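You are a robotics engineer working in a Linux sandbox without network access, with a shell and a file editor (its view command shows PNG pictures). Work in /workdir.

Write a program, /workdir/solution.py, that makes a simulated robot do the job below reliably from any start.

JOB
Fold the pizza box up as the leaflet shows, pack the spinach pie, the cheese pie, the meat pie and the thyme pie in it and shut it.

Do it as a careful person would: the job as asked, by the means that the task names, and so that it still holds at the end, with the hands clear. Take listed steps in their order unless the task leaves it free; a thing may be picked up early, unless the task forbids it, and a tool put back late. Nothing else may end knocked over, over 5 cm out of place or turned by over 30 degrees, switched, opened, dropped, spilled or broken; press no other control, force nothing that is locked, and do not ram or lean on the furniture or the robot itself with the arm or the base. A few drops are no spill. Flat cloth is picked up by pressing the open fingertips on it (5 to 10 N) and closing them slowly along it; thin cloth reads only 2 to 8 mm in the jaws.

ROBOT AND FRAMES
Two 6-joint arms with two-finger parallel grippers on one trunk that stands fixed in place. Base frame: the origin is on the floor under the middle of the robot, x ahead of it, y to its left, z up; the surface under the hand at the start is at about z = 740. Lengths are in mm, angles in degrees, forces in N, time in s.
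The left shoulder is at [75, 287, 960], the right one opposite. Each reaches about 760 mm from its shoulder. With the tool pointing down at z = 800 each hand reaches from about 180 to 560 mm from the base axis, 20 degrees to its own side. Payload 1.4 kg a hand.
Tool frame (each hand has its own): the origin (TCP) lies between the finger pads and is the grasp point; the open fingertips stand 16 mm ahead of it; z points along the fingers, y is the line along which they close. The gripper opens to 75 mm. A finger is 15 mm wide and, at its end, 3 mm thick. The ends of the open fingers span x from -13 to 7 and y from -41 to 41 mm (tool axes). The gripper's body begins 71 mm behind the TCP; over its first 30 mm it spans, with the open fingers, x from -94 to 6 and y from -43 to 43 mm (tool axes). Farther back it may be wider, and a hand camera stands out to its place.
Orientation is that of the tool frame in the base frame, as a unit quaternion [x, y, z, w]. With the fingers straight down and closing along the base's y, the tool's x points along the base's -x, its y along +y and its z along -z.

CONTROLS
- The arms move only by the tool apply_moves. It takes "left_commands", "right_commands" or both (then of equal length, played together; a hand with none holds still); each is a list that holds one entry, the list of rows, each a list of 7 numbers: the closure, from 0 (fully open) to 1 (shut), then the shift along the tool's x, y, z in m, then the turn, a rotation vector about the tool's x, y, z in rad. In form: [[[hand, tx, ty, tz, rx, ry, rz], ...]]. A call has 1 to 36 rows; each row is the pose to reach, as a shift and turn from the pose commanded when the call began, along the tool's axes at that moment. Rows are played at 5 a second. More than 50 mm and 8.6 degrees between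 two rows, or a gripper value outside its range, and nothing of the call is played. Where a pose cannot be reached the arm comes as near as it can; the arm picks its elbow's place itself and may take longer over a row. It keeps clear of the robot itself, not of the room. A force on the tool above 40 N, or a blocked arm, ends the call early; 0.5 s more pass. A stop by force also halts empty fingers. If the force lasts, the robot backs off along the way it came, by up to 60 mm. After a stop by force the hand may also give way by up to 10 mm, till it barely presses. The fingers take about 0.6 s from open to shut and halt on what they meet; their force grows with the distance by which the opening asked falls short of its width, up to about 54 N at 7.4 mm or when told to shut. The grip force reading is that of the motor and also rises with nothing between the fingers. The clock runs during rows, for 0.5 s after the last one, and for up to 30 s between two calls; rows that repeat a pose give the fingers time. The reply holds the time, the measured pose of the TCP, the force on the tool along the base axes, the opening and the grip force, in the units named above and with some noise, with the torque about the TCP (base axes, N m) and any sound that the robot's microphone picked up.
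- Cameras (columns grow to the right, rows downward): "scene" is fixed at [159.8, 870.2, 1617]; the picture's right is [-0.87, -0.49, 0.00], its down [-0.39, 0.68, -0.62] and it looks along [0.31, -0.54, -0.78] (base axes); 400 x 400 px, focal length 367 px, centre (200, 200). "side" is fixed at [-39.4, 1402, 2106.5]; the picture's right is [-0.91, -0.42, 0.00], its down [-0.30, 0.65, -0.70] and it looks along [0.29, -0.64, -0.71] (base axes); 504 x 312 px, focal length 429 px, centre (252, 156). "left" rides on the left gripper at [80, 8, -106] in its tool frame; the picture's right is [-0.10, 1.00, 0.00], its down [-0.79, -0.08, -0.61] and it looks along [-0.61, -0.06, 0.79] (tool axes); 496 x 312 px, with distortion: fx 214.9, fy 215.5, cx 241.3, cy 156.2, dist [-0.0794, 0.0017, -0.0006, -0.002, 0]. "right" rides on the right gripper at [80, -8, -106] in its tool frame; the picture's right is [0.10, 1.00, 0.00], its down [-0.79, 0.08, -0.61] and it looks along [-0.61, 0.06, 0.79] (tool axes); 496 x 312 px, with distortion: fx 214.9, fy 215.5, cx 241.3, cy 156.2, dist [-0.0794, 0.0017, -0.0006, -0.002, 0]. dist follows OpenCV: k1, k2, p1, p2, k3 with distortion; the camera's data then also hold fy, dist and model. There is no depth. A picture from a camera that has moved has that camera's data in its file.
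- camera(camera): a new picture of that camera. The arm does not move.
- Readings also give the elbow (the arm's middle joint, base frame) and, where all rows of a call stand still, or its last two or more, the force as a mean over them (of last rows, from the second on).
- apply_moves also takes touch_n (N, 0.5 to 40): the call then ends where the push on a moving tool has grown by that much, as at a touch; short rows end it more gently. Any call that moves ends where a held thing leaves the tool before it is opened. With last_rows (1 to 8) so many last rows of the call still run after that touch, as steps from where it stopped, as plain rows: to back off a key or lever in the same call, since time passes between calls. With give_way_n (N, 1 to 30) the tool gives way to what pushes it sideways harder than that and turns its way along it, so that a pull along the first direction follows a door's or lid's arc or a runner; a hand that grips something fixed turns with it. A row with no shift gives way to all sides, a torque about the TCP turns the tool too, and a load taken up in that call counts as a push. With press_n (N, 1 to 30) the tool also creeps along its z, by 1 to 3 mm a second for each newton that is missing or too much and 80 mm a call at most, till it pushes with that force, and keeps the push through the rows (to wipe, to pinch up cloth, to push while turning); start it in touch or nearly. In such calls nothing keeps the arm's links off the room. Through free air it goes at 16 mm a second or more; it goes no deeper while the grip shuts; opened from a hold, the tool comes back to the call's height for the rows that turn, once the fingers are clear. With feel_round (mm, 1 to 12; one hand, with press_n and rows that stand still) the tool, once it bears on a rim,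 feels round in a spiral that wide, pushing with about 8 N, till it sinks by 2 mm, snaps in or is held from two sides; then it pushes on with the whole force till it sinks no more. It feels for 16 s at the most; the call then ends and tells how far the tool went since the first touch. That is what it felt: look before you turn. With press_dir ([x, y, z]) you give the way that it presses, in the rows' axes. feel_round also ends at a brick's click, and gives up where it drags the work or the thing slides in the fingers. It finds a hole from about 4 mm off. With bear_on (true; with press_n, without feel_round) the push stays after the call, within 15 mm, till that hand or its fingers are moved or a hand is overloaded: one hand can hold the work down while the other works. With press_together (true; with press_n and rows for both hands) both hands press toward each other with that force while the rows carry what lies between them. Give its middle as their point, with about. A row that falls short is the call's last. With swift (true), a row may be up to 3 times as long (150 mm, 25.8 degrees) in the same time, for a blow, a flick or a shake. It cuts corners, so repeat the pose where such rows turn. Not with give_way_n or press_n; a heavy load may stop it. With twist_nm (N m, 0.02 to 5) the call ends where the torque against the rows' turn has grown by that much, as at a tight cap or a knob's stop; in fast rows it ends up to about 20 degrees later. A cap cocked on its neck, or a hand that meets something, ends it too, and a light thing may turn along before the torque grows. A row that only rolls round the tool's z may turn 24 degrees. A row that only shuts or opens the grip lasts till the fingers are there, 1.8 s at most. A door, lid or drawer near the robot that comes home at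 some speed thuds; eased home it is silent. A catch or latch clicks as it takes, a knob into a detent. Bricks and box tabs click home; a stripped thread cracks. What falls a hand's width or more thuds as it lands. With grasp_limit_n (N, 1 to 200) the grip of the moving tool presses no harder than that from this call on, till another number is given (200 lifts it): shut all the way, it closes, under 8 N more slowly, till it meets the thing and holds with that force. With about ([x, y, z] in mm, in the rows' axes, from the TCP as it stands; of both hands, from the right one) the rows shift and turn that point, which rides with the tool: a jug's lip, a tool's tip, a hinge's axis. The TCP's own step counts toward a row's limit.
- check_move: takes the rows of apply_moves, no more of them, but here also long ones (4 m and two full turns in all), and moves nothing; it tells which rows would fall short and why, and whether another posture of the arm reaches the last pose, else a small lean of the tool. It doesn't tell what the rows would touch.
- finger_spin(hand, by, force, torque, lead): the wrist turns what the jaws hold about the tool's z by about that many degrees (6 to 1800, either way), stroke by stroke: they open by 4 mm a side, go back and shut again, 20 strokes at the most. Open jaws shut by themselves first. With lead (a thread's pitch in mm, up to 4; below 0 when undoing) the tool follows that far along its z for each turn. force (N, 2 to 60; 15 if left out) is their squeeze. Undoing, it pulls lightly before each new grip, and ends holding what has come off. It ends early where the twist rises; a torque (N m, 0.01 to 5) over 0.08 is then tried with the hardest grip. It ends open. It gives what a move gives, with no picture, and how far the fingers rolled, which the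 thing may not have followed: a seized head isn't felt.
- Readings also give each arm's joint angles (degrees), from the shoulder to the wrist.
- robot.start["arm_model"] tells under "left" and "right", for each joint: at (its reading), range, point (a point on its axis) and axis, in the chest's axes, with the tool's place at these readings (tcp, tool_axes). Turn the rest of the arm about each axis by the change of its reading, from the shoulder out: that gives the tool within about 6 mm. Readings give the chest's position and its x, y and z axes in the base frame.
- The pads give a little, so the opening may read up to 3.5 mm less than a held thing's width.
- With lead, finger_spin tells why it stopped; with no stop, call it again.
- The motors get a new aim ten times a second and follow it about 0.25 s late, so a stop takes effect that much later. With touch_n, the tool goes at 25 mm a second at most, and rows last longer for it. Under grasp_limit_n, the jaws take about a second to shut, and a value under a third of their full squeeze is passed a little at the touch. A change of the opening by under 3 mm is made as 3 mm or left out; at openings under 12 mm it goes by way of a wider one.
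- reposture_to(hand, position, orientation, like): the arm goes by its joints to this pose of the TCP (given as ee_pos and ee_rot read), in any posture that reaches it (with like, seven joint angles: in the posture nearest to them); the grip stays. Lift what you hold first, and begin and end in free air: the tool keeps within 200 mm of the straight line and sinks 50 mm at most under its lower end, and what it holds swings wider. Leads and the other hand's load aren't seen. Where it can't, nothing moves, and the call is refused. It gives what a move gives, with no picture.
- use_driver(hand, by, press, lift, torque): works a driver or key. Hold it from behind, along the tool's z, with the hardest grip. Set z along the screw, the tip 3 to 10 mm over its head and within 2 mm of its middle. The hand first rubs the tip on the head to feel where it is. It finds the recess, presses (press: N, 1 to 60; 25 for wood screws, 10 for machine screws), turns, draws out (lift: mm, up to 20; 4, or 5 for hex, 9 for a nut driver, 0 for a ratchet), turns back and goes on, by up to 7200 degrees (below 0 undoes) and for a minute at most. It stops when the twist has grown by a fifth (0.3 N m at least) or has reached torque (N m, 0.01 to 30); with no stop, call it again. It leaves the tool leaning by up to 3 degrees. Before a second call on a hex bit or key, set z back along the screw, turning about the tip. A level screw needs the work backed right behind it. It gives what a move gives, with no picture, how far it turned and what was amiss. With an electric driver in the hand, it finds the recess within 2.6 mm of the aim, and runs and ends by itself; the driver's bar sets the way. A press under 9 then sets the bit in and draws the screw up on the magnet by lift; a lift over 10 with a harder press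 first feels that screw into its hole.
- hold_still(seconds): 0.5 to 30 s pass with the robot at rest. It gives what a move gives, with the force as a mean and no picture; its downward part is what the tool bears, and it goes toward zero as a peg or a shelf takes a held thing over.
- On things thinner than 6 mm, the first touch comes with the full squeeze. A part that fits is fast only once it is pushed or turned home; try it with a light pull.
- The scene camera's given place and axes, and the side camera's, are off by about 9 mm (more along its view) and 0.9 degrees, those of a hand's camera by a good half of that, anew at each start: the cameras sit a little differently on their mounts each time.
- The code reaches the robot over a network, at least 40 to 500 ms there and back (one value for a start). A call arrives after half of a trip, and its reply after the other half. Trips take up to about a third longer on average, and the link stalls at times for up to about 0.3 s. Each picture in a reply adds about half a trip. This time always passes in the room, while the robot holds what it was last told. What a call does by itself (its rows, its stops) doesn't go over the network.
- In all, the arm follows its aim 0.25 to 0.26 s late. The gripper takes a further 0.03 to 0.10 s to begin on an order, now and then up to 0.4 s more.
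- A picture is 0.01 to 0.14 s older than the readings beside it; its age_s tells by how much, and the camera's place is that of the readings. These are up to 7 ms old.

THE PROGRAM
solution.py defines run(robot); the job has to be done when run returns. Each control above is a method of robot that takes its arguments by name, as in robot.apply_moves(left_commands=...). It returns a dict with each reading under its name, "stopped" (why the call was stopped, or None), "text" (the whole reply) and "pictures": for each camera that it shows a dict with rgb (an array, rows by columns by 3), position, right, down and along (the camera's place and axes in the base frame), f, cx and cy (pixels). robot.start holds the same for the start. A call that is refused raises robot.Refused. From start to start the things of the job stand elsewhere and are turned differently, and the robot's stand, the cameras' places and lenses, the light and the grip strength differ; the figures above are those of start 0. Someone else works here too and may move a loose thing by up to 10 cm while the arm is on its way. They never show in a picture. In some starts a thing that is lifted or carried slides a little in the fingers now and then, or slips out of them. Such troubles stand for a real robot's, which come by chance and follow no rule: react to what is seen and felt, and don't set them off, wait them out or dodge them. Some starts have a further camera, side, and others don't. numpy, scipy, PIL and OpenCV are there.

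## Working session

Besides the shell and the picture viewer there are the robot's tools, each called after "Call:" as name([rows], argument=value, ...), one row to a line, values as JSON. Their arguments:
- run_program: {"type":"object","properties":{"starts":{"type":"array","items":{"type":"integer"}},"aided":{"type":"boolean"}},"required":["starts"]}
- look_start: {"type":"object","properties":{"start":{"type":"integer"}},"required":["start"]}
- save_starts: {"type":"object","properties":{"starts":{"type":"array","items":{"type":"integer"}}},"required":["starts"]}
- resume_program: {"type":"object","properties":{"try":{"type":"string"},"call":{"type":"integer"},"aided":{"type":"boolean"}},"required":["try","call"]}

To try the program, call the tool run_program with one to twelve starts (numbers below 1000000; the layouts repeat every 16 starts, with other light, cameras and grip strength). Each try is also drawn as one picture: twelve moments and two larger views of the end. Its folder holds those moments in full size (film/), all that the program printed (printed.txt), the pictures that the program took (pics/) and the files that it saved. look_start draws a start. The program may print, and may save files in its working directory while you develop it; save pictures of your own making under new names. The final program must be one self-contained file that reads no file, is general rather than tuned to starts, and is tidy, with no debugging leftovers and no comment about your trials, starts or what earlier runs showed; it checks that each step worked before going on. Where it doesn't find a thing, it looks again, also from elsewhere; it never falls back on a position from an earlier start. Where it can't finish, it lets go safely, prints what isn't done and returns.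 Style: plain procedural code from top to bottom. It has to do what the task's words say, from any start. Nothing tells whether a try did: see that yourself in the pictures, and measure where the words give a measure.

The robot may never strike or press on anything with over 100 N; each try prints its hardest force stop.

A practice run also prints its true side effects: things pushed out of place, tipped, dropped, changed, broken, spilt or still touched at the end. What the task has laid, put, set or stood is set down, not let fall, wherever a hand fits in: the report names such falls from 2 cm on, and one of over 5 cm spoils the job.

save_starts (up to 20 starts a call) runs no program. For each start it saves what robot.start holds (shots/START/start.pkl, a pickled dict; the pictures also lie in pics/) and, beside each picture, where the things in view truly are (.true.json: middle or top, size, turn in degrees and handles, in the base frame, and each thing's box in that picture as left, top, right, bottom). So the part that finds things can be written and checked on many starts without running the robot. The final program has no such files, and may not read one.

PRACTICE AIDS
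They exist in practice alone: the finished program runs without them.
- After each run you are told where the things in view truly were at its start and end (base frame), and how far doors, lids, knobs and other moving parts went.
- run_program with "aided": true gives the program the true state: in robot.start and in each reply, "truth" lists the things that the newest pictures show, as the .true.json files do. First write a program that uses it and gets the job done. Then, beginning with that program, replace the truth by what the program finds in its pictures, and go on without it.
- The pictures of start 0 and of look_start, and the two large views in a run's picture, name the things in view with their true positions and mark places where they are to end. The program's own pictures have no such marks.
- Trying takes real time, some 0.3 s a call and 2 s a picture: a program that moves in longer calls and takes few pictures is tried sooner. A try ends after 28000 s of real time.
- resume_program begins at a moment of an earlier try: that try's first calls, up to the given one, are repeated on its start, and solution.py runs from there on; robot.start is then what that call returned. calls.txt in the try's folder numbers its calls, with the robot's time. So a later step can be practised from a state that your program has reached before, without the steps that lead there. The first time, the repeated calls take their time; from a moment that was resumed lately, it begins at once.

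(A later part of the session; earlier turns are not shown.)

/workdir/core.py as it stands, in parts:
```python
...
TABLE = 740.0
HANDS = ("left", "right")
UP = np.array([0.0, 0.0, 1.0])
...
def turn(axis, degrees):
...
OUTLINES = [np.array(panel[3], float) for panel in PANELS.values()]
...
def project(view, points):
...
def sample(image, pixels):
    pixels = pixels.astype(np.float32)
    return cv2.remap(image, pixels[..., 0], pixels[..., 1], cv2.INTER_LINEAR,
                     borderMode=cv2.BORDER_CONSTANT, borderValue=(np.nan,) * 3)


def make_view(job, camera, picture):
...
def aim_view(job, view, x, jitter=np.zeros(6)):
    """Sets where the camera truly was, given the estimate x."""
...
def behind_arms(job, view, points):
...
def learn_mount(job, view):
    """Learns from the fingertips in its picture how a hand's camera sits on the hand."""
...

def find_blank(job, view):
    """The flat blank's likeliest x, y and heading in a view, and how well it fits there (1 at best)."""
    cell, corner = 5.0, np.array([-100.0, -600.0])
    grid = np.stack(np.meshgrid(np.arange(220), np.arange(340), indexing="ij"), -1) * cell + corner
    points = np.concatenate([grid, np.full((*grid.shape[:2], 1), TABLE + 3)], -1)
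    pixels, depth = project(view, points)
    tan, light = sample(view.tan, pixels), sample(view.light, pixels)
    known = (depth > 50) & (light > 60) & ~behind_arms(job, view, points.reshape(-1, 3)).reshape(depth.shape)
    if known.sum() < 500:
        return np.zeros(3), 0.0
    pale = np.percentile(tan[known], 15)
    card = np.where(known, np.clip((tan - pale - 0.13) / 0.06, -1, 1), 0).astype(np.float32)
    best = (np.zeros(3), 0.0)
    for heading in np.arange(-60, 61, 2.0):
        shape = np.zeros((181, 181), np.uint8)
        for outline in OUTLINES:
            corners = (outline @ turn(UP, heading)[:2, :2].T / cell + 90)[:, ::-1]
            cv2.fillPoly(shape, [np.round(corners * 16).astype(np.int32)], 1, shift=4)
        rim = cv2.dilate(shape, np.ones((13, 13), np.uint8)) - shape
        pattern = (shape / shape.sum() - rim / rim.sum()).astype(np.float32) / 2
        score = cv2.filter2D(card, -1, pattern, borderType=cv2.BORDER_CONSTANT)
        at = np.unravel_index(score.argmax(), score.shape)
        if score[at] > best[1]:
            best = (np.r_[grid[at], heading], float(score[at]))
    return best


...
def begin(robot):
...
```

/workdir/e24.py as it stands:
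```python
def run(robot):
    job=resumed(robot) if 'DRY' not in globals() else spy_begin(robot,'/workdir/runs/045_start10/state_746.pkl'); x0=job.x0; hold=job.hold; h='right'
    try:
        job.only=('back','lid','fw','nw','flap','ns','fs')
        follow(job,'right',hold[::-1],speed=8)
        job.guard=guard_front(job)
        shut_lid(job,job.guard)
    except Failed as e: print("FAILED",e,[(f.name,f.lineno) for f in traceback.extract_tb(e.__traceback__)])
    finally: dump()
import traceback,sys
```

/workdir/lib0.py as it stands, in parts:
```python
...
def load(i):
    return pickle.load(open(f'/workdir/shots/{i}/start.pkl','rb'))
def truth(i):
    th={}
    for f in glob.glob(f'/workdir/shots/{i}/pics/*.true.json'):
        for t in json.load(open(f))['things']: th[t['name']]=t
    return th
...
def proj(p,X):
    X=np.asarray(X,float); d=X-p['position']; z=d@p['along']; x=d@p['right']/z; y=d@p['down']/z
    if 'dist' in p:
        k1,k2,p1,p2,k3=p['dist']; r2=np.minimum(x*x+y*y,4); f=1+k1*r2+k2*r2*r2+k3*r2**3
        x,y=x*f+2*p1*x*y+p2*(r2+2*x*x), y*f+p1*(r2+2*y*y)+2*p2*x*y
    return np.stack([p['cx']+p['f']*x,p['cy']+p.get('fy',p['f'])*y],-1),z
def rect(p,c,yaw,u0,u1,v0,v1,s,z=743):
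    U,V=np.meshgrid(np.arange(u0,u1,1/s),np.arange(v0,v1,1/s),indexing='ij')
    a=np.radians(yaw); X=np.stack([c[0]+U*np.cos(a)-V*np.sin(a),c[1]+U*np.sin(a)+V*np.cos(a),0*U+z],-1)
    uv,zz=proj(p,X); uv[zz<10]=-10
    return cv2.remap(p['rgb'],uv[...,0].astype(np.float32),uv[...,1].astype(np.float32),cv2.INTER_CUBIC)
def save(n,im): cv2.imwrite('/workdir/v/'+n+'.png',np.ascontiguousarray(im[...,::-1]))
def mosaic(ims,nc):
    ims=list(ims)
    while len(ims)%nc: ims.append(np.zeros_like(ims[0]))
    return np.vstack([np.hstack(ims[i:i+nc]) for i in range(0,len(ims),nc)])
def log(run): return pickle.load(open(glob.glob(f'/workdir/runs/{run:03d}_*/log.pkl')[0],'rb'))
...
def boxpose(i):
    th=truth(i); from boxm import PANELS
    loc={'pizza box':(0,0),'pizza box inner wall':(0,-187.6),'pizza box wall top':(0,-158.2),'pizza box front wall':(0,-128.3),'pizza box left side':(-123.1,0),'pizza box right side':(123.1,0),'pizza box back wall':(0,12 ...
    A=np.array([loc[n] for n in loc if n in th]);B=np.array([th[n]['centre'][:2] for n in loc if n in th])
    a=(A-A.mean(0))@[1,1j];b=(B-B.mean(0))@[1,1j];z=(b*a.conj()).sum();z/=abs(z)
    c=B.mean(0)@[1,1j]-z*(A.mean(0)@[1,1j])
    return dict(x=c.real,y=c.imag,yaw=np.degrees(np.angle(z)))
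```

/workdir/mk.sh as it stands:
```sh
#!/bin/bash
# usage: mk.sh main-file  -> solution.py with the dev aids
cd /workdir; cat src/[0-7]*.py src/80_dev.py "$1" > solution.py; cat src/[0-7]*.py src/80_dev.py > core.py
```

```bash
cd /workdir && cat > t_p0.py <<'E'
from lib0 import *
for i in (0,3,5,10):
    T=truth(i)
    for n,t in T.items():
        if 'pizza' not in n: print(i,{k:v for k,v in t.items() if k not in('box',)})
E
python3 t_p0.py; ls runs | tail -8; ls shots/0/pics
```

```text
0 {'name': 'spinach pie', 'centre': [497.0, -156.0, 754.0], 'size': [67.0, 58.0, 20.0], 'yaw': -17.0, 'tilt': 0, 'foot_top_z': [744.0, 763.0]}
0 {'name': 'cheese pie', 'centre': [600.0, -104.0, 753.0], 'size': [52.0, 52.0, 18.0], 'yaw': 155.0, 'tilt': 0, 'foot_top_z': [744.0, 761.0]}
0 {'name': 'meat pie', 'centre': [568.0, -188.0, 753.0], 'size': [52.0, 52.0, 18.0], 'yaw': -26.0, 'tilt': 0, 'foot_top_z': [744.0, 762.0]}
0 {'name': 'thyme pie', 'centre': [527.0, -76.0, 753.0], 'size': [52.0, 52.0, 18.0], 'yaw': -13.0, 'tilt': 0, 'foot_top_z': [744.0, 761.0]}
0 {'name': 'red tin', 'centre': [510.0, -680.0, 760.0], 'size': [169.0, 121.0, 40.0], 'yaw': -96.0, 'tilt': 0, 'foot_top_z': [740.0, 780.0]}
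0 {'name': 'green tin', 'centre': [400.0, -850.0, 760.0], 'size': [169.0, 121.0, 40.0], 'yaw': -87.0, 'tilt': 0, 'foot_top_z': [740.0, 780.0]}
3 {'name': 'spinach pie', 'centre': [664.0, -340.0, 754.0], 'size': [67.0, 58.0, 20.0], 'yaw': 28.0, 'tilt': 0, 'foot_top_z': [744.0, 763.0]}
3 {'name': 'cheese pie', 'centre': [701.0, -231.0, 753.0], 'size': [52.0, 52.0, 18.0], 'yaw': -160.0, 'tilt': 0, 'foot_top_z': [744.0, 761.0]}
3 {'name': 'meat pie', 'centre': [738.0, -313.0, 753.0], 'size': [52.0, 52.0, 18.0], 'yaw': 19.0, 'tilt': 0, 'foot_top_z': [744.0, 762.0]}
3 {'name': 'thyme pie', 'centre': [630.0, -262.0, 753.0], 'size': [52.0, 52.0, 18.0], 'yaw': 32.0, 'tilt': 0, 'foot_top_z': [744.0, 761.0]}
3 {'name': 'red tin', 'centre': [560.0, -830.0, 760.0], 'size': [169.0, 121.0, 40.0], 'yaw': -96.0, 'tilt': 0, 'foot_top_z': [740.0, 780.0]}
5 {'name': 'spinach pie', 'centre': [331.0, -185.0, 754.0], 'size': [67.0, 58.0, 20.0], 'yaw': -139.0, 'tilt': 0, 'foot_top_z': [744.0, 763.0]}
5 {'name': 'cheese pie', 'centre': [319.0, -300.0, 753.0], 'size': [52.0, 52.0, 18.0], 'yaw': 33.0, 'tilt': 0, 'foot_top_z': [744.0, 761.0]}
5 {'name': 'meat pie', 'centre': [265.0, -228.0, 753.0], 'size': [52.0, 52.0, 18.0], 'yaw': -148.0, 'tilt': 0, 'foot_top_z': [744.0, 762.0]}
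5 {'name': 'thyme pie', 'centre': [382.0, -253.0, 753.0], 'size': [52.0, 52.0, 18.0], 'yaw': -135.0, 'tilt': 0, 'foot_top_z': [744.0, 761.0]}
5 {'name': 'small baking tin', 'centre': [323.0, -241.0, 746.0], 'size': [170.0, 190.0, 12.0], 'yaw': -143.0, 'tilt': 0, 'foot_top_z': [740.0, 752.0]}
10 {'name': 'spinach pie', 'centre': [574.0, -129.0, 754.0], 'size': [67.0, 58.0, 20.0], 'yaw': -25.0, 'tilt': 0, 'foot_top_z': [744.0, 763.0]}
10 {'name': 'cheese pie', 'centre': [683.0, -93.0, 753.0], 'size': [52.0, 52.0, 18.0], 'yaw': 147.0, 'tilt': 0, 'foot_top_z': [744.0, 761.0]}
10 {'name': 'meat pie', 'centre': [640.0, -171.0, 753.0], 'size': [52.0, 52.0, 18.0], 'yaw': -34.0, 'tilt': 0, 'foot_top_z': [744.0, 762.0]}
10 {'name': 'thyme pie', 'centre': [615.0, -55.0, 753.0], 'size': [52.0, 52.0, 18.0], 'yaw': -21.0, 'tilt': 0, 'foot_top_z': [744.0, 761.0]}
10 {'name': 'red tin', 'centre': [460.0, -680.0, 760.0], 'size': [169.0, 121.0, 40.0], 'yaw': -96.0, 'tilt': 0, 'foot_top_z': [740.0, 780.0]}
042_start10
043_start10
044_start10
045_start10
046_start10
047_start10
048_start10
049_start10
000_left.json
000_left.png
000_left.true.json
000_right.json
000_right.png
000_right.true.json
000_scene.json
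000_scene.png
000_scene.true.json
000_side.json
000_side.png
000_side.true.json
```

View /workdir/v/pies0.png

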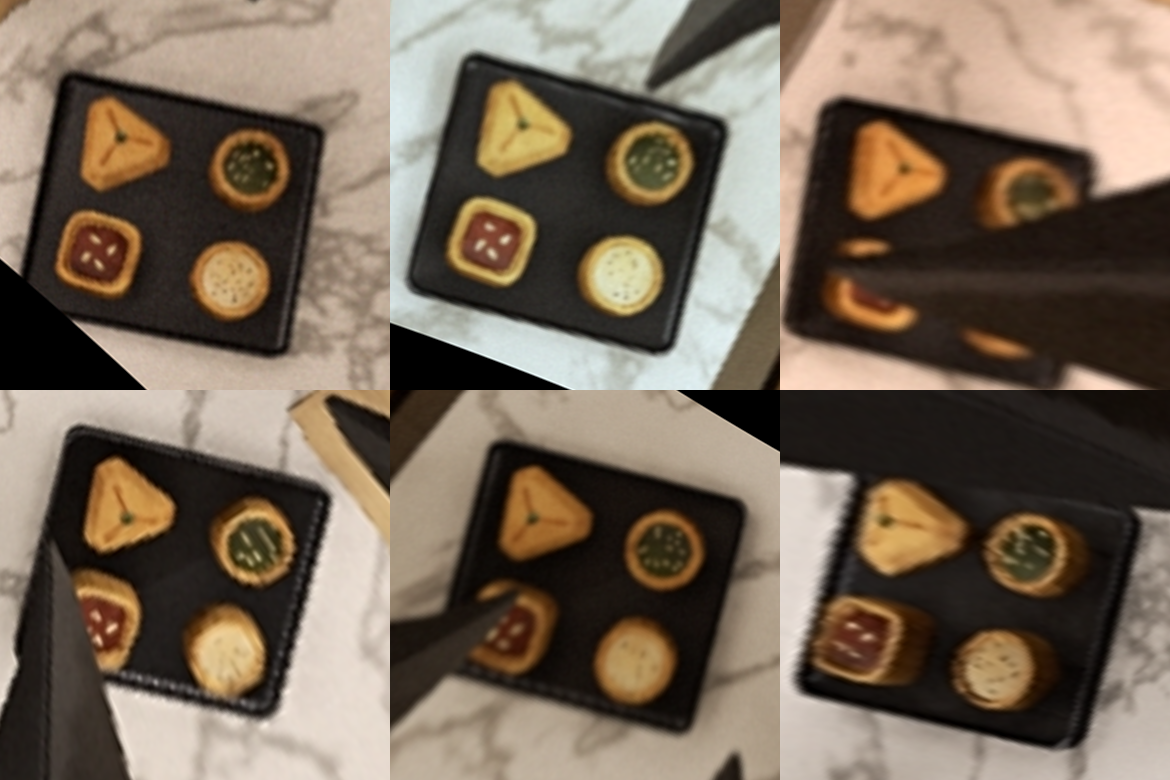

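```bash
cd /workdir && cat > t_p1.py <<'E'
from lib0 import *
ims=[]
for i in range(16):
    s=load(i); p=s['pictures']['scene']
    im=rect(p,(0,0),0,60,860,-560,760,0.22,740)
    ims.append(im)
save('ortho',mosaic(ims,4))
print(ims[0].shape)
E
python3 t_p1.py; cat t_reach.py
```

```text
(176, 291, 3)
from core import *
import pickle
job=SimpleNamespace(**pickle.load(open('runs/045_start10/state_746.pkl','rb')))
job.x[PART['right']]=ARM_MEAN
print(job.arm['right'].points)
for yaw in (0,20,45,70):
  for roll,name in ((0,'camera low'),(180,'flare low')):
    row=[]
    for lean in (0,10,20,30,35,40,45,50,60):
        best=0
        for r in range(420,780,6):
            tip=np.array([60+r,-300,748.])
            R=turn(UP,yaw)@turn((0,1,0),-lean)@turn(UP,roll)@np.diag([-1.,1,-1])
            q=solve(job,'right',tip-R@TIP,R,MID_JOINTS*1.)
            if q is not None and q[2]>22: best=r
        row.append(best)
    print(yaw,name,row)
```

View /workdir/v/ortho.png

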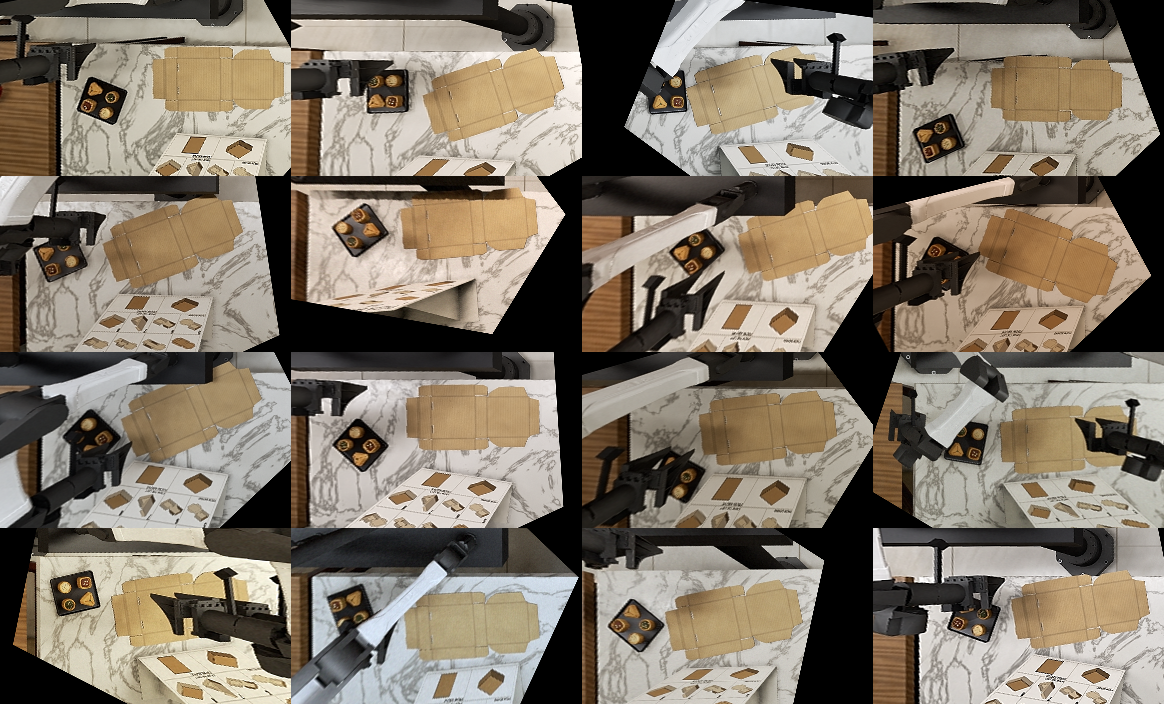

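```bash
cd /workdir && cat > t_p2.py <<'E'
from lib0 import *
import glob
def stats(p,T):
    rgb=cv2.GaussianBlur(p['rgb'].astype(np.float32),(0,0),0.6)
    def col(X):
        uv,z=proj(p,X); h,w=rgb.shape[:2]
        ok=(z>30)&(uv[:,0]>1)&(uv[:,0]<w-2)&(uv[:,1]>1)&(uv[:,1]<h-2)
        if ok.mean()<0.9: return None
        return cv2.remap(rgb,uv[None,:,0].astype(np.float32),uv[None,:,1].astype(np.float32),cv2.INTER_LINEAR)[0]
    return col
ims=[]
for i in range(16):
    s=load(i); T=truth(i); P=np.array([t['centre'] for n,t in T.items() if n.endswith(' pie')]); c=P.mean(0)
    for cam in('right',):
        p=s['pictures'][cam]; im=rect(p,c,0,-150,150,-150,150,0.6,753).astype(np.float32)
        light=im.max(2); tan=(im[...,0]-im[...,2])/(im[...,0]+im[...,2]+10)
        pale=np.median(tan[light>np.percentile(light,70)])
        t=np.clip((np.arctanh(np.clip(tan,-.95,.95))-np.arctanh(pale))/0.9,0,1)*255
        ims.append(np.hstack([im,np.dstack([t]*3)]).astype(np.uint8))
save('pies1',mosaic(ims,4))
E
python3 t_p2.py
```

```text
(no output)
```

View /workdir/v/pies1.png

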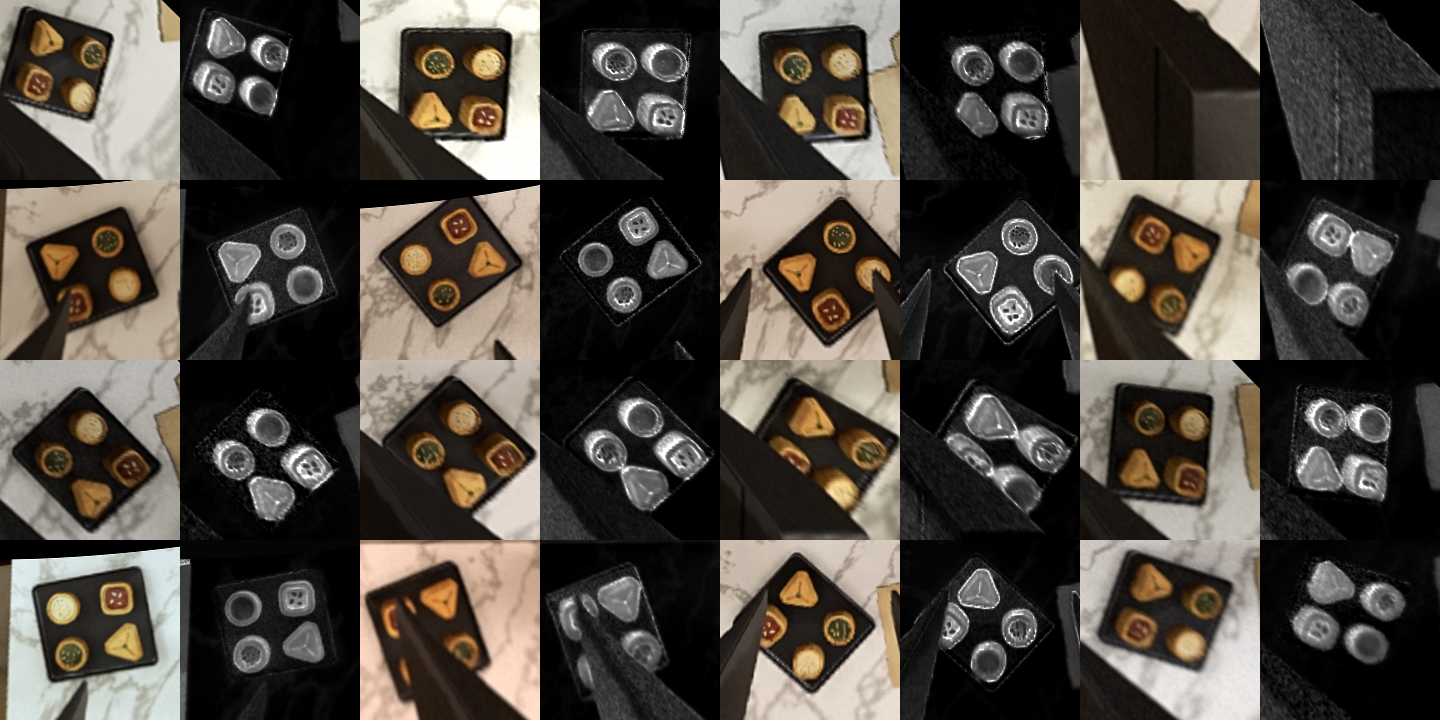

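```bash
cd /workdir && cp -r src bak/src_ctx6 && python3 - <<'E'
s=open('src/30_see.py').read()
i=s.index('def find_blank')
s=s[:i]+'''def behind_fingers(view, pixels):
    """Which pixels of a hand's picture show that hand."""
    mask = np.zeros(view.light.shape, np.uint8)
    if view.camera in HANDS:
        for side in (-1, 1):
            corners = np.array([(x, side * (view.opening[view.camera] / 2 + out), z) for z, xs, outs in
                                ((19, (-5, 9), (-3, 7)), (-60, (-78, 9), (-4, 30))) for x in xs for out in outs])
            outline = project(view, corners @ view.tool_R.T + view.tool_p)[0]
            cv2.fillConvexPoly(mask, cv2.convexHull(outline.astype(np.int32)), 1)
        mask[235:] = 1
    return ~(sample(mask.astype(np.float32), pixels) < 0.5)


def from_above(job, view, low, high, cell, height):
    """A view laid flat on a level plane, its colours given as shares of the table's."""
    grid = np.stack(np.meshgrid(*(np.arange(a, b, cell) for a, b in zip(low, high)), indexing="ij"), -1)
    points = np.concatenate([grid, np.full((*grid.shape[:2], 1), TABLE + height)], -1)
    pixels, depth = project(view, points)
    hidden = behind_fingers(view, pixels) | behind_arms(job, view, points.reshape(-1, 3)).reshape(depth.shape)
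    bright = view.light > 0.6 * np.percentile(view.light, 97)
    white = np.median(view.rgb[bright & (view.tan <= np.percentile(view.tan[bright], 30))], 0)
    rgb = np.nan_to_num(sample(view.rgb, pixels)) / white
    return SimpleNamespace(grid=grid, cell=cell, known=(depth > 50) & ~hidden, rgb=rgb, light=rgb.max(2),
                           warmth=np.log((rgb[..., 0] + 0.05) / (rgb[..., 2] + 0.05)))


def drawn(outlines, cell, radius):
    """A square stencil with these outlines filled."""
    shape = np.zeros((2 * int(radius / cell) + 1,) * 2, np.uint8)
    for outline in outlines:
        corners = (outline / cell + len(shape) // 2)[:, ::-1]
        cv2.fillPoly(shape, [np.round(corners * 16).astype(np.int32)], 1, shift=4)
    return shape.astype(np.float32)


def mean_under(values, stencil):
    return cv2.filter2D(values.astype(np.float32), -1, stencil / stencil.sum(), borderType=cv2.BORDER_CONSTANT)


def standing_out(values, shape, width):
    """How much higher (1 at most) values of -1 to 1 are under a shape than in a rim so many cells wide round it."""
    rim = cv2.dilate(shape, cv2.getStructuringElement(cv2.MORPH_ELLIPSE, (2 * width + 1,) * 2)) - shape
    return (mean_under(values, shape) - mean_under(values, rim)) / 2


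def best_match(plan, headings, score_at):
    """The x, y and heading with the highest score, and that score."""
    best = (np.zeros(3), -1.0)
    for heading in headings:
        score = score_at(turn(UP, heading)[:2, :2].T)
        at = np.unravel_index(score.argmax(), score.shape)
        if score[at] > best[1]:
            best = (np.r_[plan.grid[at], heading], float(score[at]))
    return best


def find_blank(job, view):
    """The flat blank's likeliest x, y and heading in a view, and how well it fits there (1 at best)."""
    plan = from_above(job, view, (-100, -600), (1000, 1100), 5.0, 3)
    card = np.where(plan.known & (plan.light > 0.3), np.clip((plan.warmth - 0.24) / 0.1, -1, 1), 0)
    return best_match(plan, np.arange(-60, 61, 2.0),
                      lambda R: standing_out(card, drawn([outline @ R for outline in OUTLINES], plan.cell, 450), 6))


# ---------------------------------------------------------------- the tray and the pies

def rounded(corners, radius):
    ring = radius * np.array([(np.cos(a), np.sin(a)) for a in np.radians(np.arange(0, 360, 15))])
    return cv2.convexHull((np.array(corners)[:, None] + ring).reshape(-1, 2).astype(np.float32))[:, 0]


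def oblong(x, y):
    return [(x, y), (-x, y), (-x, -y), (x, -y)]


TRAY = rounded(oblong(75, 85), 10)
TRAY_FLOOR, PIE_HEIGHT = 4.0, 18.0
TRIANGLE = np.array([turn(UP, a)[:2, :2] @ (35, y) for a in (0, 120, 240) for y in (-6, 6)])
# Each pie: its outline, the turn after which that repeats, how far its top is drawn in, the colour of its middle.
PIES = {
    "spinach": (TRIANGLE, 120, 0.6, (0.9, 0.66, 0.3)),
    "cheese": (rounded([(0, 0)], 26), 0, 0.95, (1.0, 0.88, 0.62)),
    "meat": (rounded(oblong(15, 15), 11), 90, 0.95, (0.48, 0.23, 0.17)),
    "thyme": (rounded([(0, 0)], 26), 0, 0.95, (0.3, 0.3, 0.14)),
}


def find_tray(job, view, near, reach):
    """The dark tray's likeliest x, y and heading near a point, and how well it fits there (1 at best)."""
    plan = from_above(job, view, near - reach - 150, near + reach + 150, max(2.0, reach / 100), 9)
    dark = np.where(plan.known & (plan.rgb[..., 0] - plan.rgb[..., 2] < 0.1), np.clip((0.45 - plan.light) / 0.2, -1, 1), 0)
    dark -= 0.5 * (plan.known & (plan.light > 0.45) & (dark == 0) & (plan.warmth < 0.6))

    def score_at(R):
        shape, inner = (drawn([scale * TRAY @ R], plan.cell, 160) for scale in (1.0, 0.82))
        rim = cv2.dilate(shape, np.ones((2 * int(14 / plan.cell) + 1,) * 2, np.uint8)) - shape
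        return (mean_under(dark, shape - inner) - mean_under(dark, rim)) / 2

    place, _ = best_match(plan, np.arange(0, 180, 6.0), score_at)
    return best_match(plan, place[2] + np.arange(-5, 5.1, 1.0), score_at)


def find_pie(job, view, name, near, reach, floor=TRAY_FLOOR):
    """A pie's likeliest x, y and heading near a point, and how well it fits there (1 at best)."""
    outline, period, taper, colour = PIES[name]
    for cell, span in ((2.0, reach), (1.0, 12)):
        plan = from_above(job, view, near - span - 70, near + span + 70, cell, floor)
        warmth = cv2.blur(np.where(plan.known, plan.warmth, 0).astype(np.float32), (3, 3))
        disc = cv2.getStructuringElement(cv2.MORPH_ELLIPSE, (2 * int(36 / cell) + 1,) * 2)
        crust = np.clip((cv2.morphologyEx(warmth, cv2.MORPH_TOPHAT, disc) - 0.22) / 0.12, -1, 1) * plan.known
        lean = (near - view.eye[:2]) * PIE_HEIGHT / (view.eye[2] - TABLE - floor - PIE_HEIGHT)
        middle = drawn([rounded([lean], 12)], cell, 60)
        tint = np.stack([mean_under(plan.rgb[..., k], middle) for k in range(3)], -1)
        unlike = np.log((tint + 0.05) / np.add(colour, 0.05))
        unlike = np.linalg.norm(unlike - 0.65 * unlike.mean(2, keepdims=True), axis=2)
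        outside = np.abs(plan.grid - near).max(2) > span

        def score_at(R):
            hull = rounded(np.vstack([outline @ R, taper * outline @ R + lean]), 0)
            return standing_out(crust, drawn([hull], cell, 70), int(6 / cell)) - unlike - outside

        place, score = best_match(plan, np.arange(0, period + 1, 4 * cell), score_at)
        near = place[:2]
    find_pie.tint = tint[tuple(np.round((near - plan.grid[0, 0]) / cell).astype(int))]
    return place, score
'''
open('src/30_see.py','w').write(s)
E
./mk.sh e24.py; cat > t_p3.py <<'E'
from core import *
import lib0,time
class Rb: pass
ims=[]
for i in range(16):
    r=Rb(); r.start=lib0.load(i); job=begin(r); T=lib0.truth(i); bp=lib0.boxpose(i)
    P=np.array([t['centre'] for n,t in T.items() if n.endswith(' pie')]); c=P.mean(0)[:2]
    v=make_view(job,'scene',r.start['pictures']['scene']); t=time.time()
    b,sc=find_blank(job,v); tr,ts=find_tray(job,v,np.array([480.,-200]),300)
    print(i,'blank',b-[bp['x'],bp['y'],bp['yaw']],'%.2f'%sc,'| scene tray',tr[:2]-c,tr[2],'%.2f'%ts,end=' | ')
    v=make_view(job,'right',r.start['pictures']['right']); learn_mount(job,v); aim_view(job,v,job.x)
    tr,ts=find_tray(job,v,c,100); print('hand',tr[:2]-c,tr[2],'%.2f'%ts,'t %.1f'%(time.time()-t))
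    plan=from_above(job,v,tr[:2]-130,tr[:2]+130,1.0,4); im=np.clip(plan.rgb*200,0,255).astype(np.uint8); im[~plan.known]//=2; im[~plan.known,2]+=90
    def draw(o,p,col): cv2.polylines(im,[np.round((o@turn(UP,p[2])[:2,:2].T+p[:2]-plan.grid[0,0])[:,::-1]).astype(np.int32)],True,col)
    draw(TRAY,tr,(0,255,255)); s=''
    for (n,d),col in zip(PIES.items(),((0,255,0),(255,255,255),(255,0,0),(0,120,255))):
        p,ps=find_pie(job,v,n,tr[:2],100); draw(d[0],p,col); s+=' %s %.2f %s'%(n[:2],ps,np.round(find_pie.tint*100).astype(int))
    print('     ',s); ims.append(im)
lib0.save('pies2',lib0.mosaic(ims,6))
E
python3 t_p3.py
```

```text
0 blank [-20.   18.3  -0.9] 0.90 | scene tray [-35.  42.] 160.0 0.82 | hand [-40. -56.] 73.0 0.47 t 1.1
       sp 0.46 [79 61 34] ch 0.68 [90 80 60] me 0.47 [57 37 26] th 0.57 [45 39 24]
1 blank [ 8.  -7.6 -0.3] 0.91 | scene tray [ 19.8 -17. ] 1.0 0.43 | hand [-26.   6.] 174.0 0.53 t 1.1
       sp 0.30 [84 66 35] ch 0.35 [87 77 54] me 0.45 [56 36 25] th 0.27 [36 34 20]
2 blank [-14.3   9.7   0.8] 0.71 | scene tray [-8.   6.2] 95.0 0.37 | hand [-22.  20.] 93.0 0.44 t 1.0
       sp 0.18 [57 41 27] ch 0.32 [92 83 63] me 0.28 [61 40 30] th 0.19 [44 42 26]
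3 blank [ 8.7 15.6  0.7] 0.92 | scene tray [-2.2 38.5] 24.0 0.75 | hand [-126.  -46.] 142.0 0.15 t 1.0
       sp -0.53 [62 59 56] ch -0.17 [78 76 73] me -0.39 [25 22 18] th -0.29 [25 22 18]
4 blank [-11.    9.9  -0.4] 0.88 | scene tray [-7.  -1.5] 21.0 0.41 | hand [-14.  -2.] 20.0 0.56 t 1.0
       sp 0.45 [80 57 28] ch 0.40 [93 82 57] me 0.32 [29 26 14] th 0.42 [30 27 14]
5 blank [-5.4  7.5  0.2] 0.84 | scene tray [-12.2   8.5] 38.0 0.67 | hand [-36.  -2.] 36.0 0.63 t 1.1
       sp 0.47 [83 61 32] ch 0.47 [93 83 59] me 0.38 [49 28 19] th 0.45 [29 26 13]
6 blank [11.6  8.2 -1. ] 0.70 | scene tray [-246.   203.8] 90.0 0.27 | hand [-16.  30.] 41.0 0.76 t 1.1
       sp 0.43 [82 60 30] ch 0.15 [79 66 45] me 0.41 [47 25 16] th 0.27 [33 30 17]
7 blank [17.  -7.9 -0.4] 0.89 | scene tray [-325.8  376.8] 0.0 0.27 | hand [-20. -18.] 63.0 0.45 t 1.1
       sp 0.31 [68 49 26] ch 0.03 [75 53 27] me 0.38 [45 27 18] th 0.07 [44 25 15]
8 blank [24.8  0.3  1.1] 0.74 | scene tray [ 25.8 -28.8] 45.0 0.30 | hand [-2.  0.] 133.0 0.73 t 1.1
       sp 0.32 [78 56 28] ch 0.39 [89 77 54] me 0.40 [40 24 16] th 0.31 [33 30 17]
9 blank [-4.1 -5.2 -0.5] 0.93 | scene tray [-5.5  8.5] 138.0 0.78 | hand [-18.  22.] 137.0 0.49 t 1.1
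       sp 0.32 [74 59 37] ch 0.39 [90 73 44] me 0.40 [49 31 22] th 0.30 [36 33 20]
10 blank [-11.6  -2.8  -1. ] 0.91 | scene tray [-10.  -1.] 151.0 0.32 | hand [-20.  12.] 150.0 0.36 t 1.1
       sp 0.30 [85 63 32] ch 0.46 [100  88  62] me 0.27 [44 38 23] th 0.21 [44 39 22]
11 blank [-36.3  27.    0.6] 0.70 | scene tray [-36.5  23. ] 80.0 0.52 | hand [-22.  -8.] 84.0 0.62 t 1.1
       sp 0.32 [79 57 29] ch 0.36 [81 70 49] me 0.45 [44 26 17] th 0.36 [28 25 14]
12 blank [ 6.1  9.8 -0. ] 0.48 | scene tray [ 5.8 14. ] 14.0 0.82 | hand [-24.   2.] 10.0 0.71 t 1.2
       sp 0.38 [90 72 38] ch 0.22 [92 75 41] me 0.30 [61 36 25] th 0.30 [36 32 19]
13 blank [-0.9 16.9  0.7] 0.84 | scene tray [-5.  25.8] 109.0 0.43 | hand [-14. -26.] 110.0 0.57 t 1.2
       sp 0.25 [77 58 31] ch 0.05 [77 58 31] me 0.16 [53 37 20] th 0.13 [37 28 17]
14 blank [12.9 -2.9  1.4] 0.94 | scene tray [14.8 -1.2] 139.0 0.73 | hand [-36. -20.] 137.0 0.51 t 1.2
       sp 0.38 [75 57 30] ch 0.55 [94 86 64] me 0.39 [39 37 22] th 0.41 [40 37 21]
15 blank [-4.8 -7.5  0.8] 0.94 | scene tray [-2.8 -7. ] 160.0 0.46 | hand [-52.   0.] 158.0 0.59 t 1.1
       sp 0.29 [77 55 30] ch 0.57 [96 85 63] me 0.44 [52 34 23] th 0.44 [30 27 15]
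```

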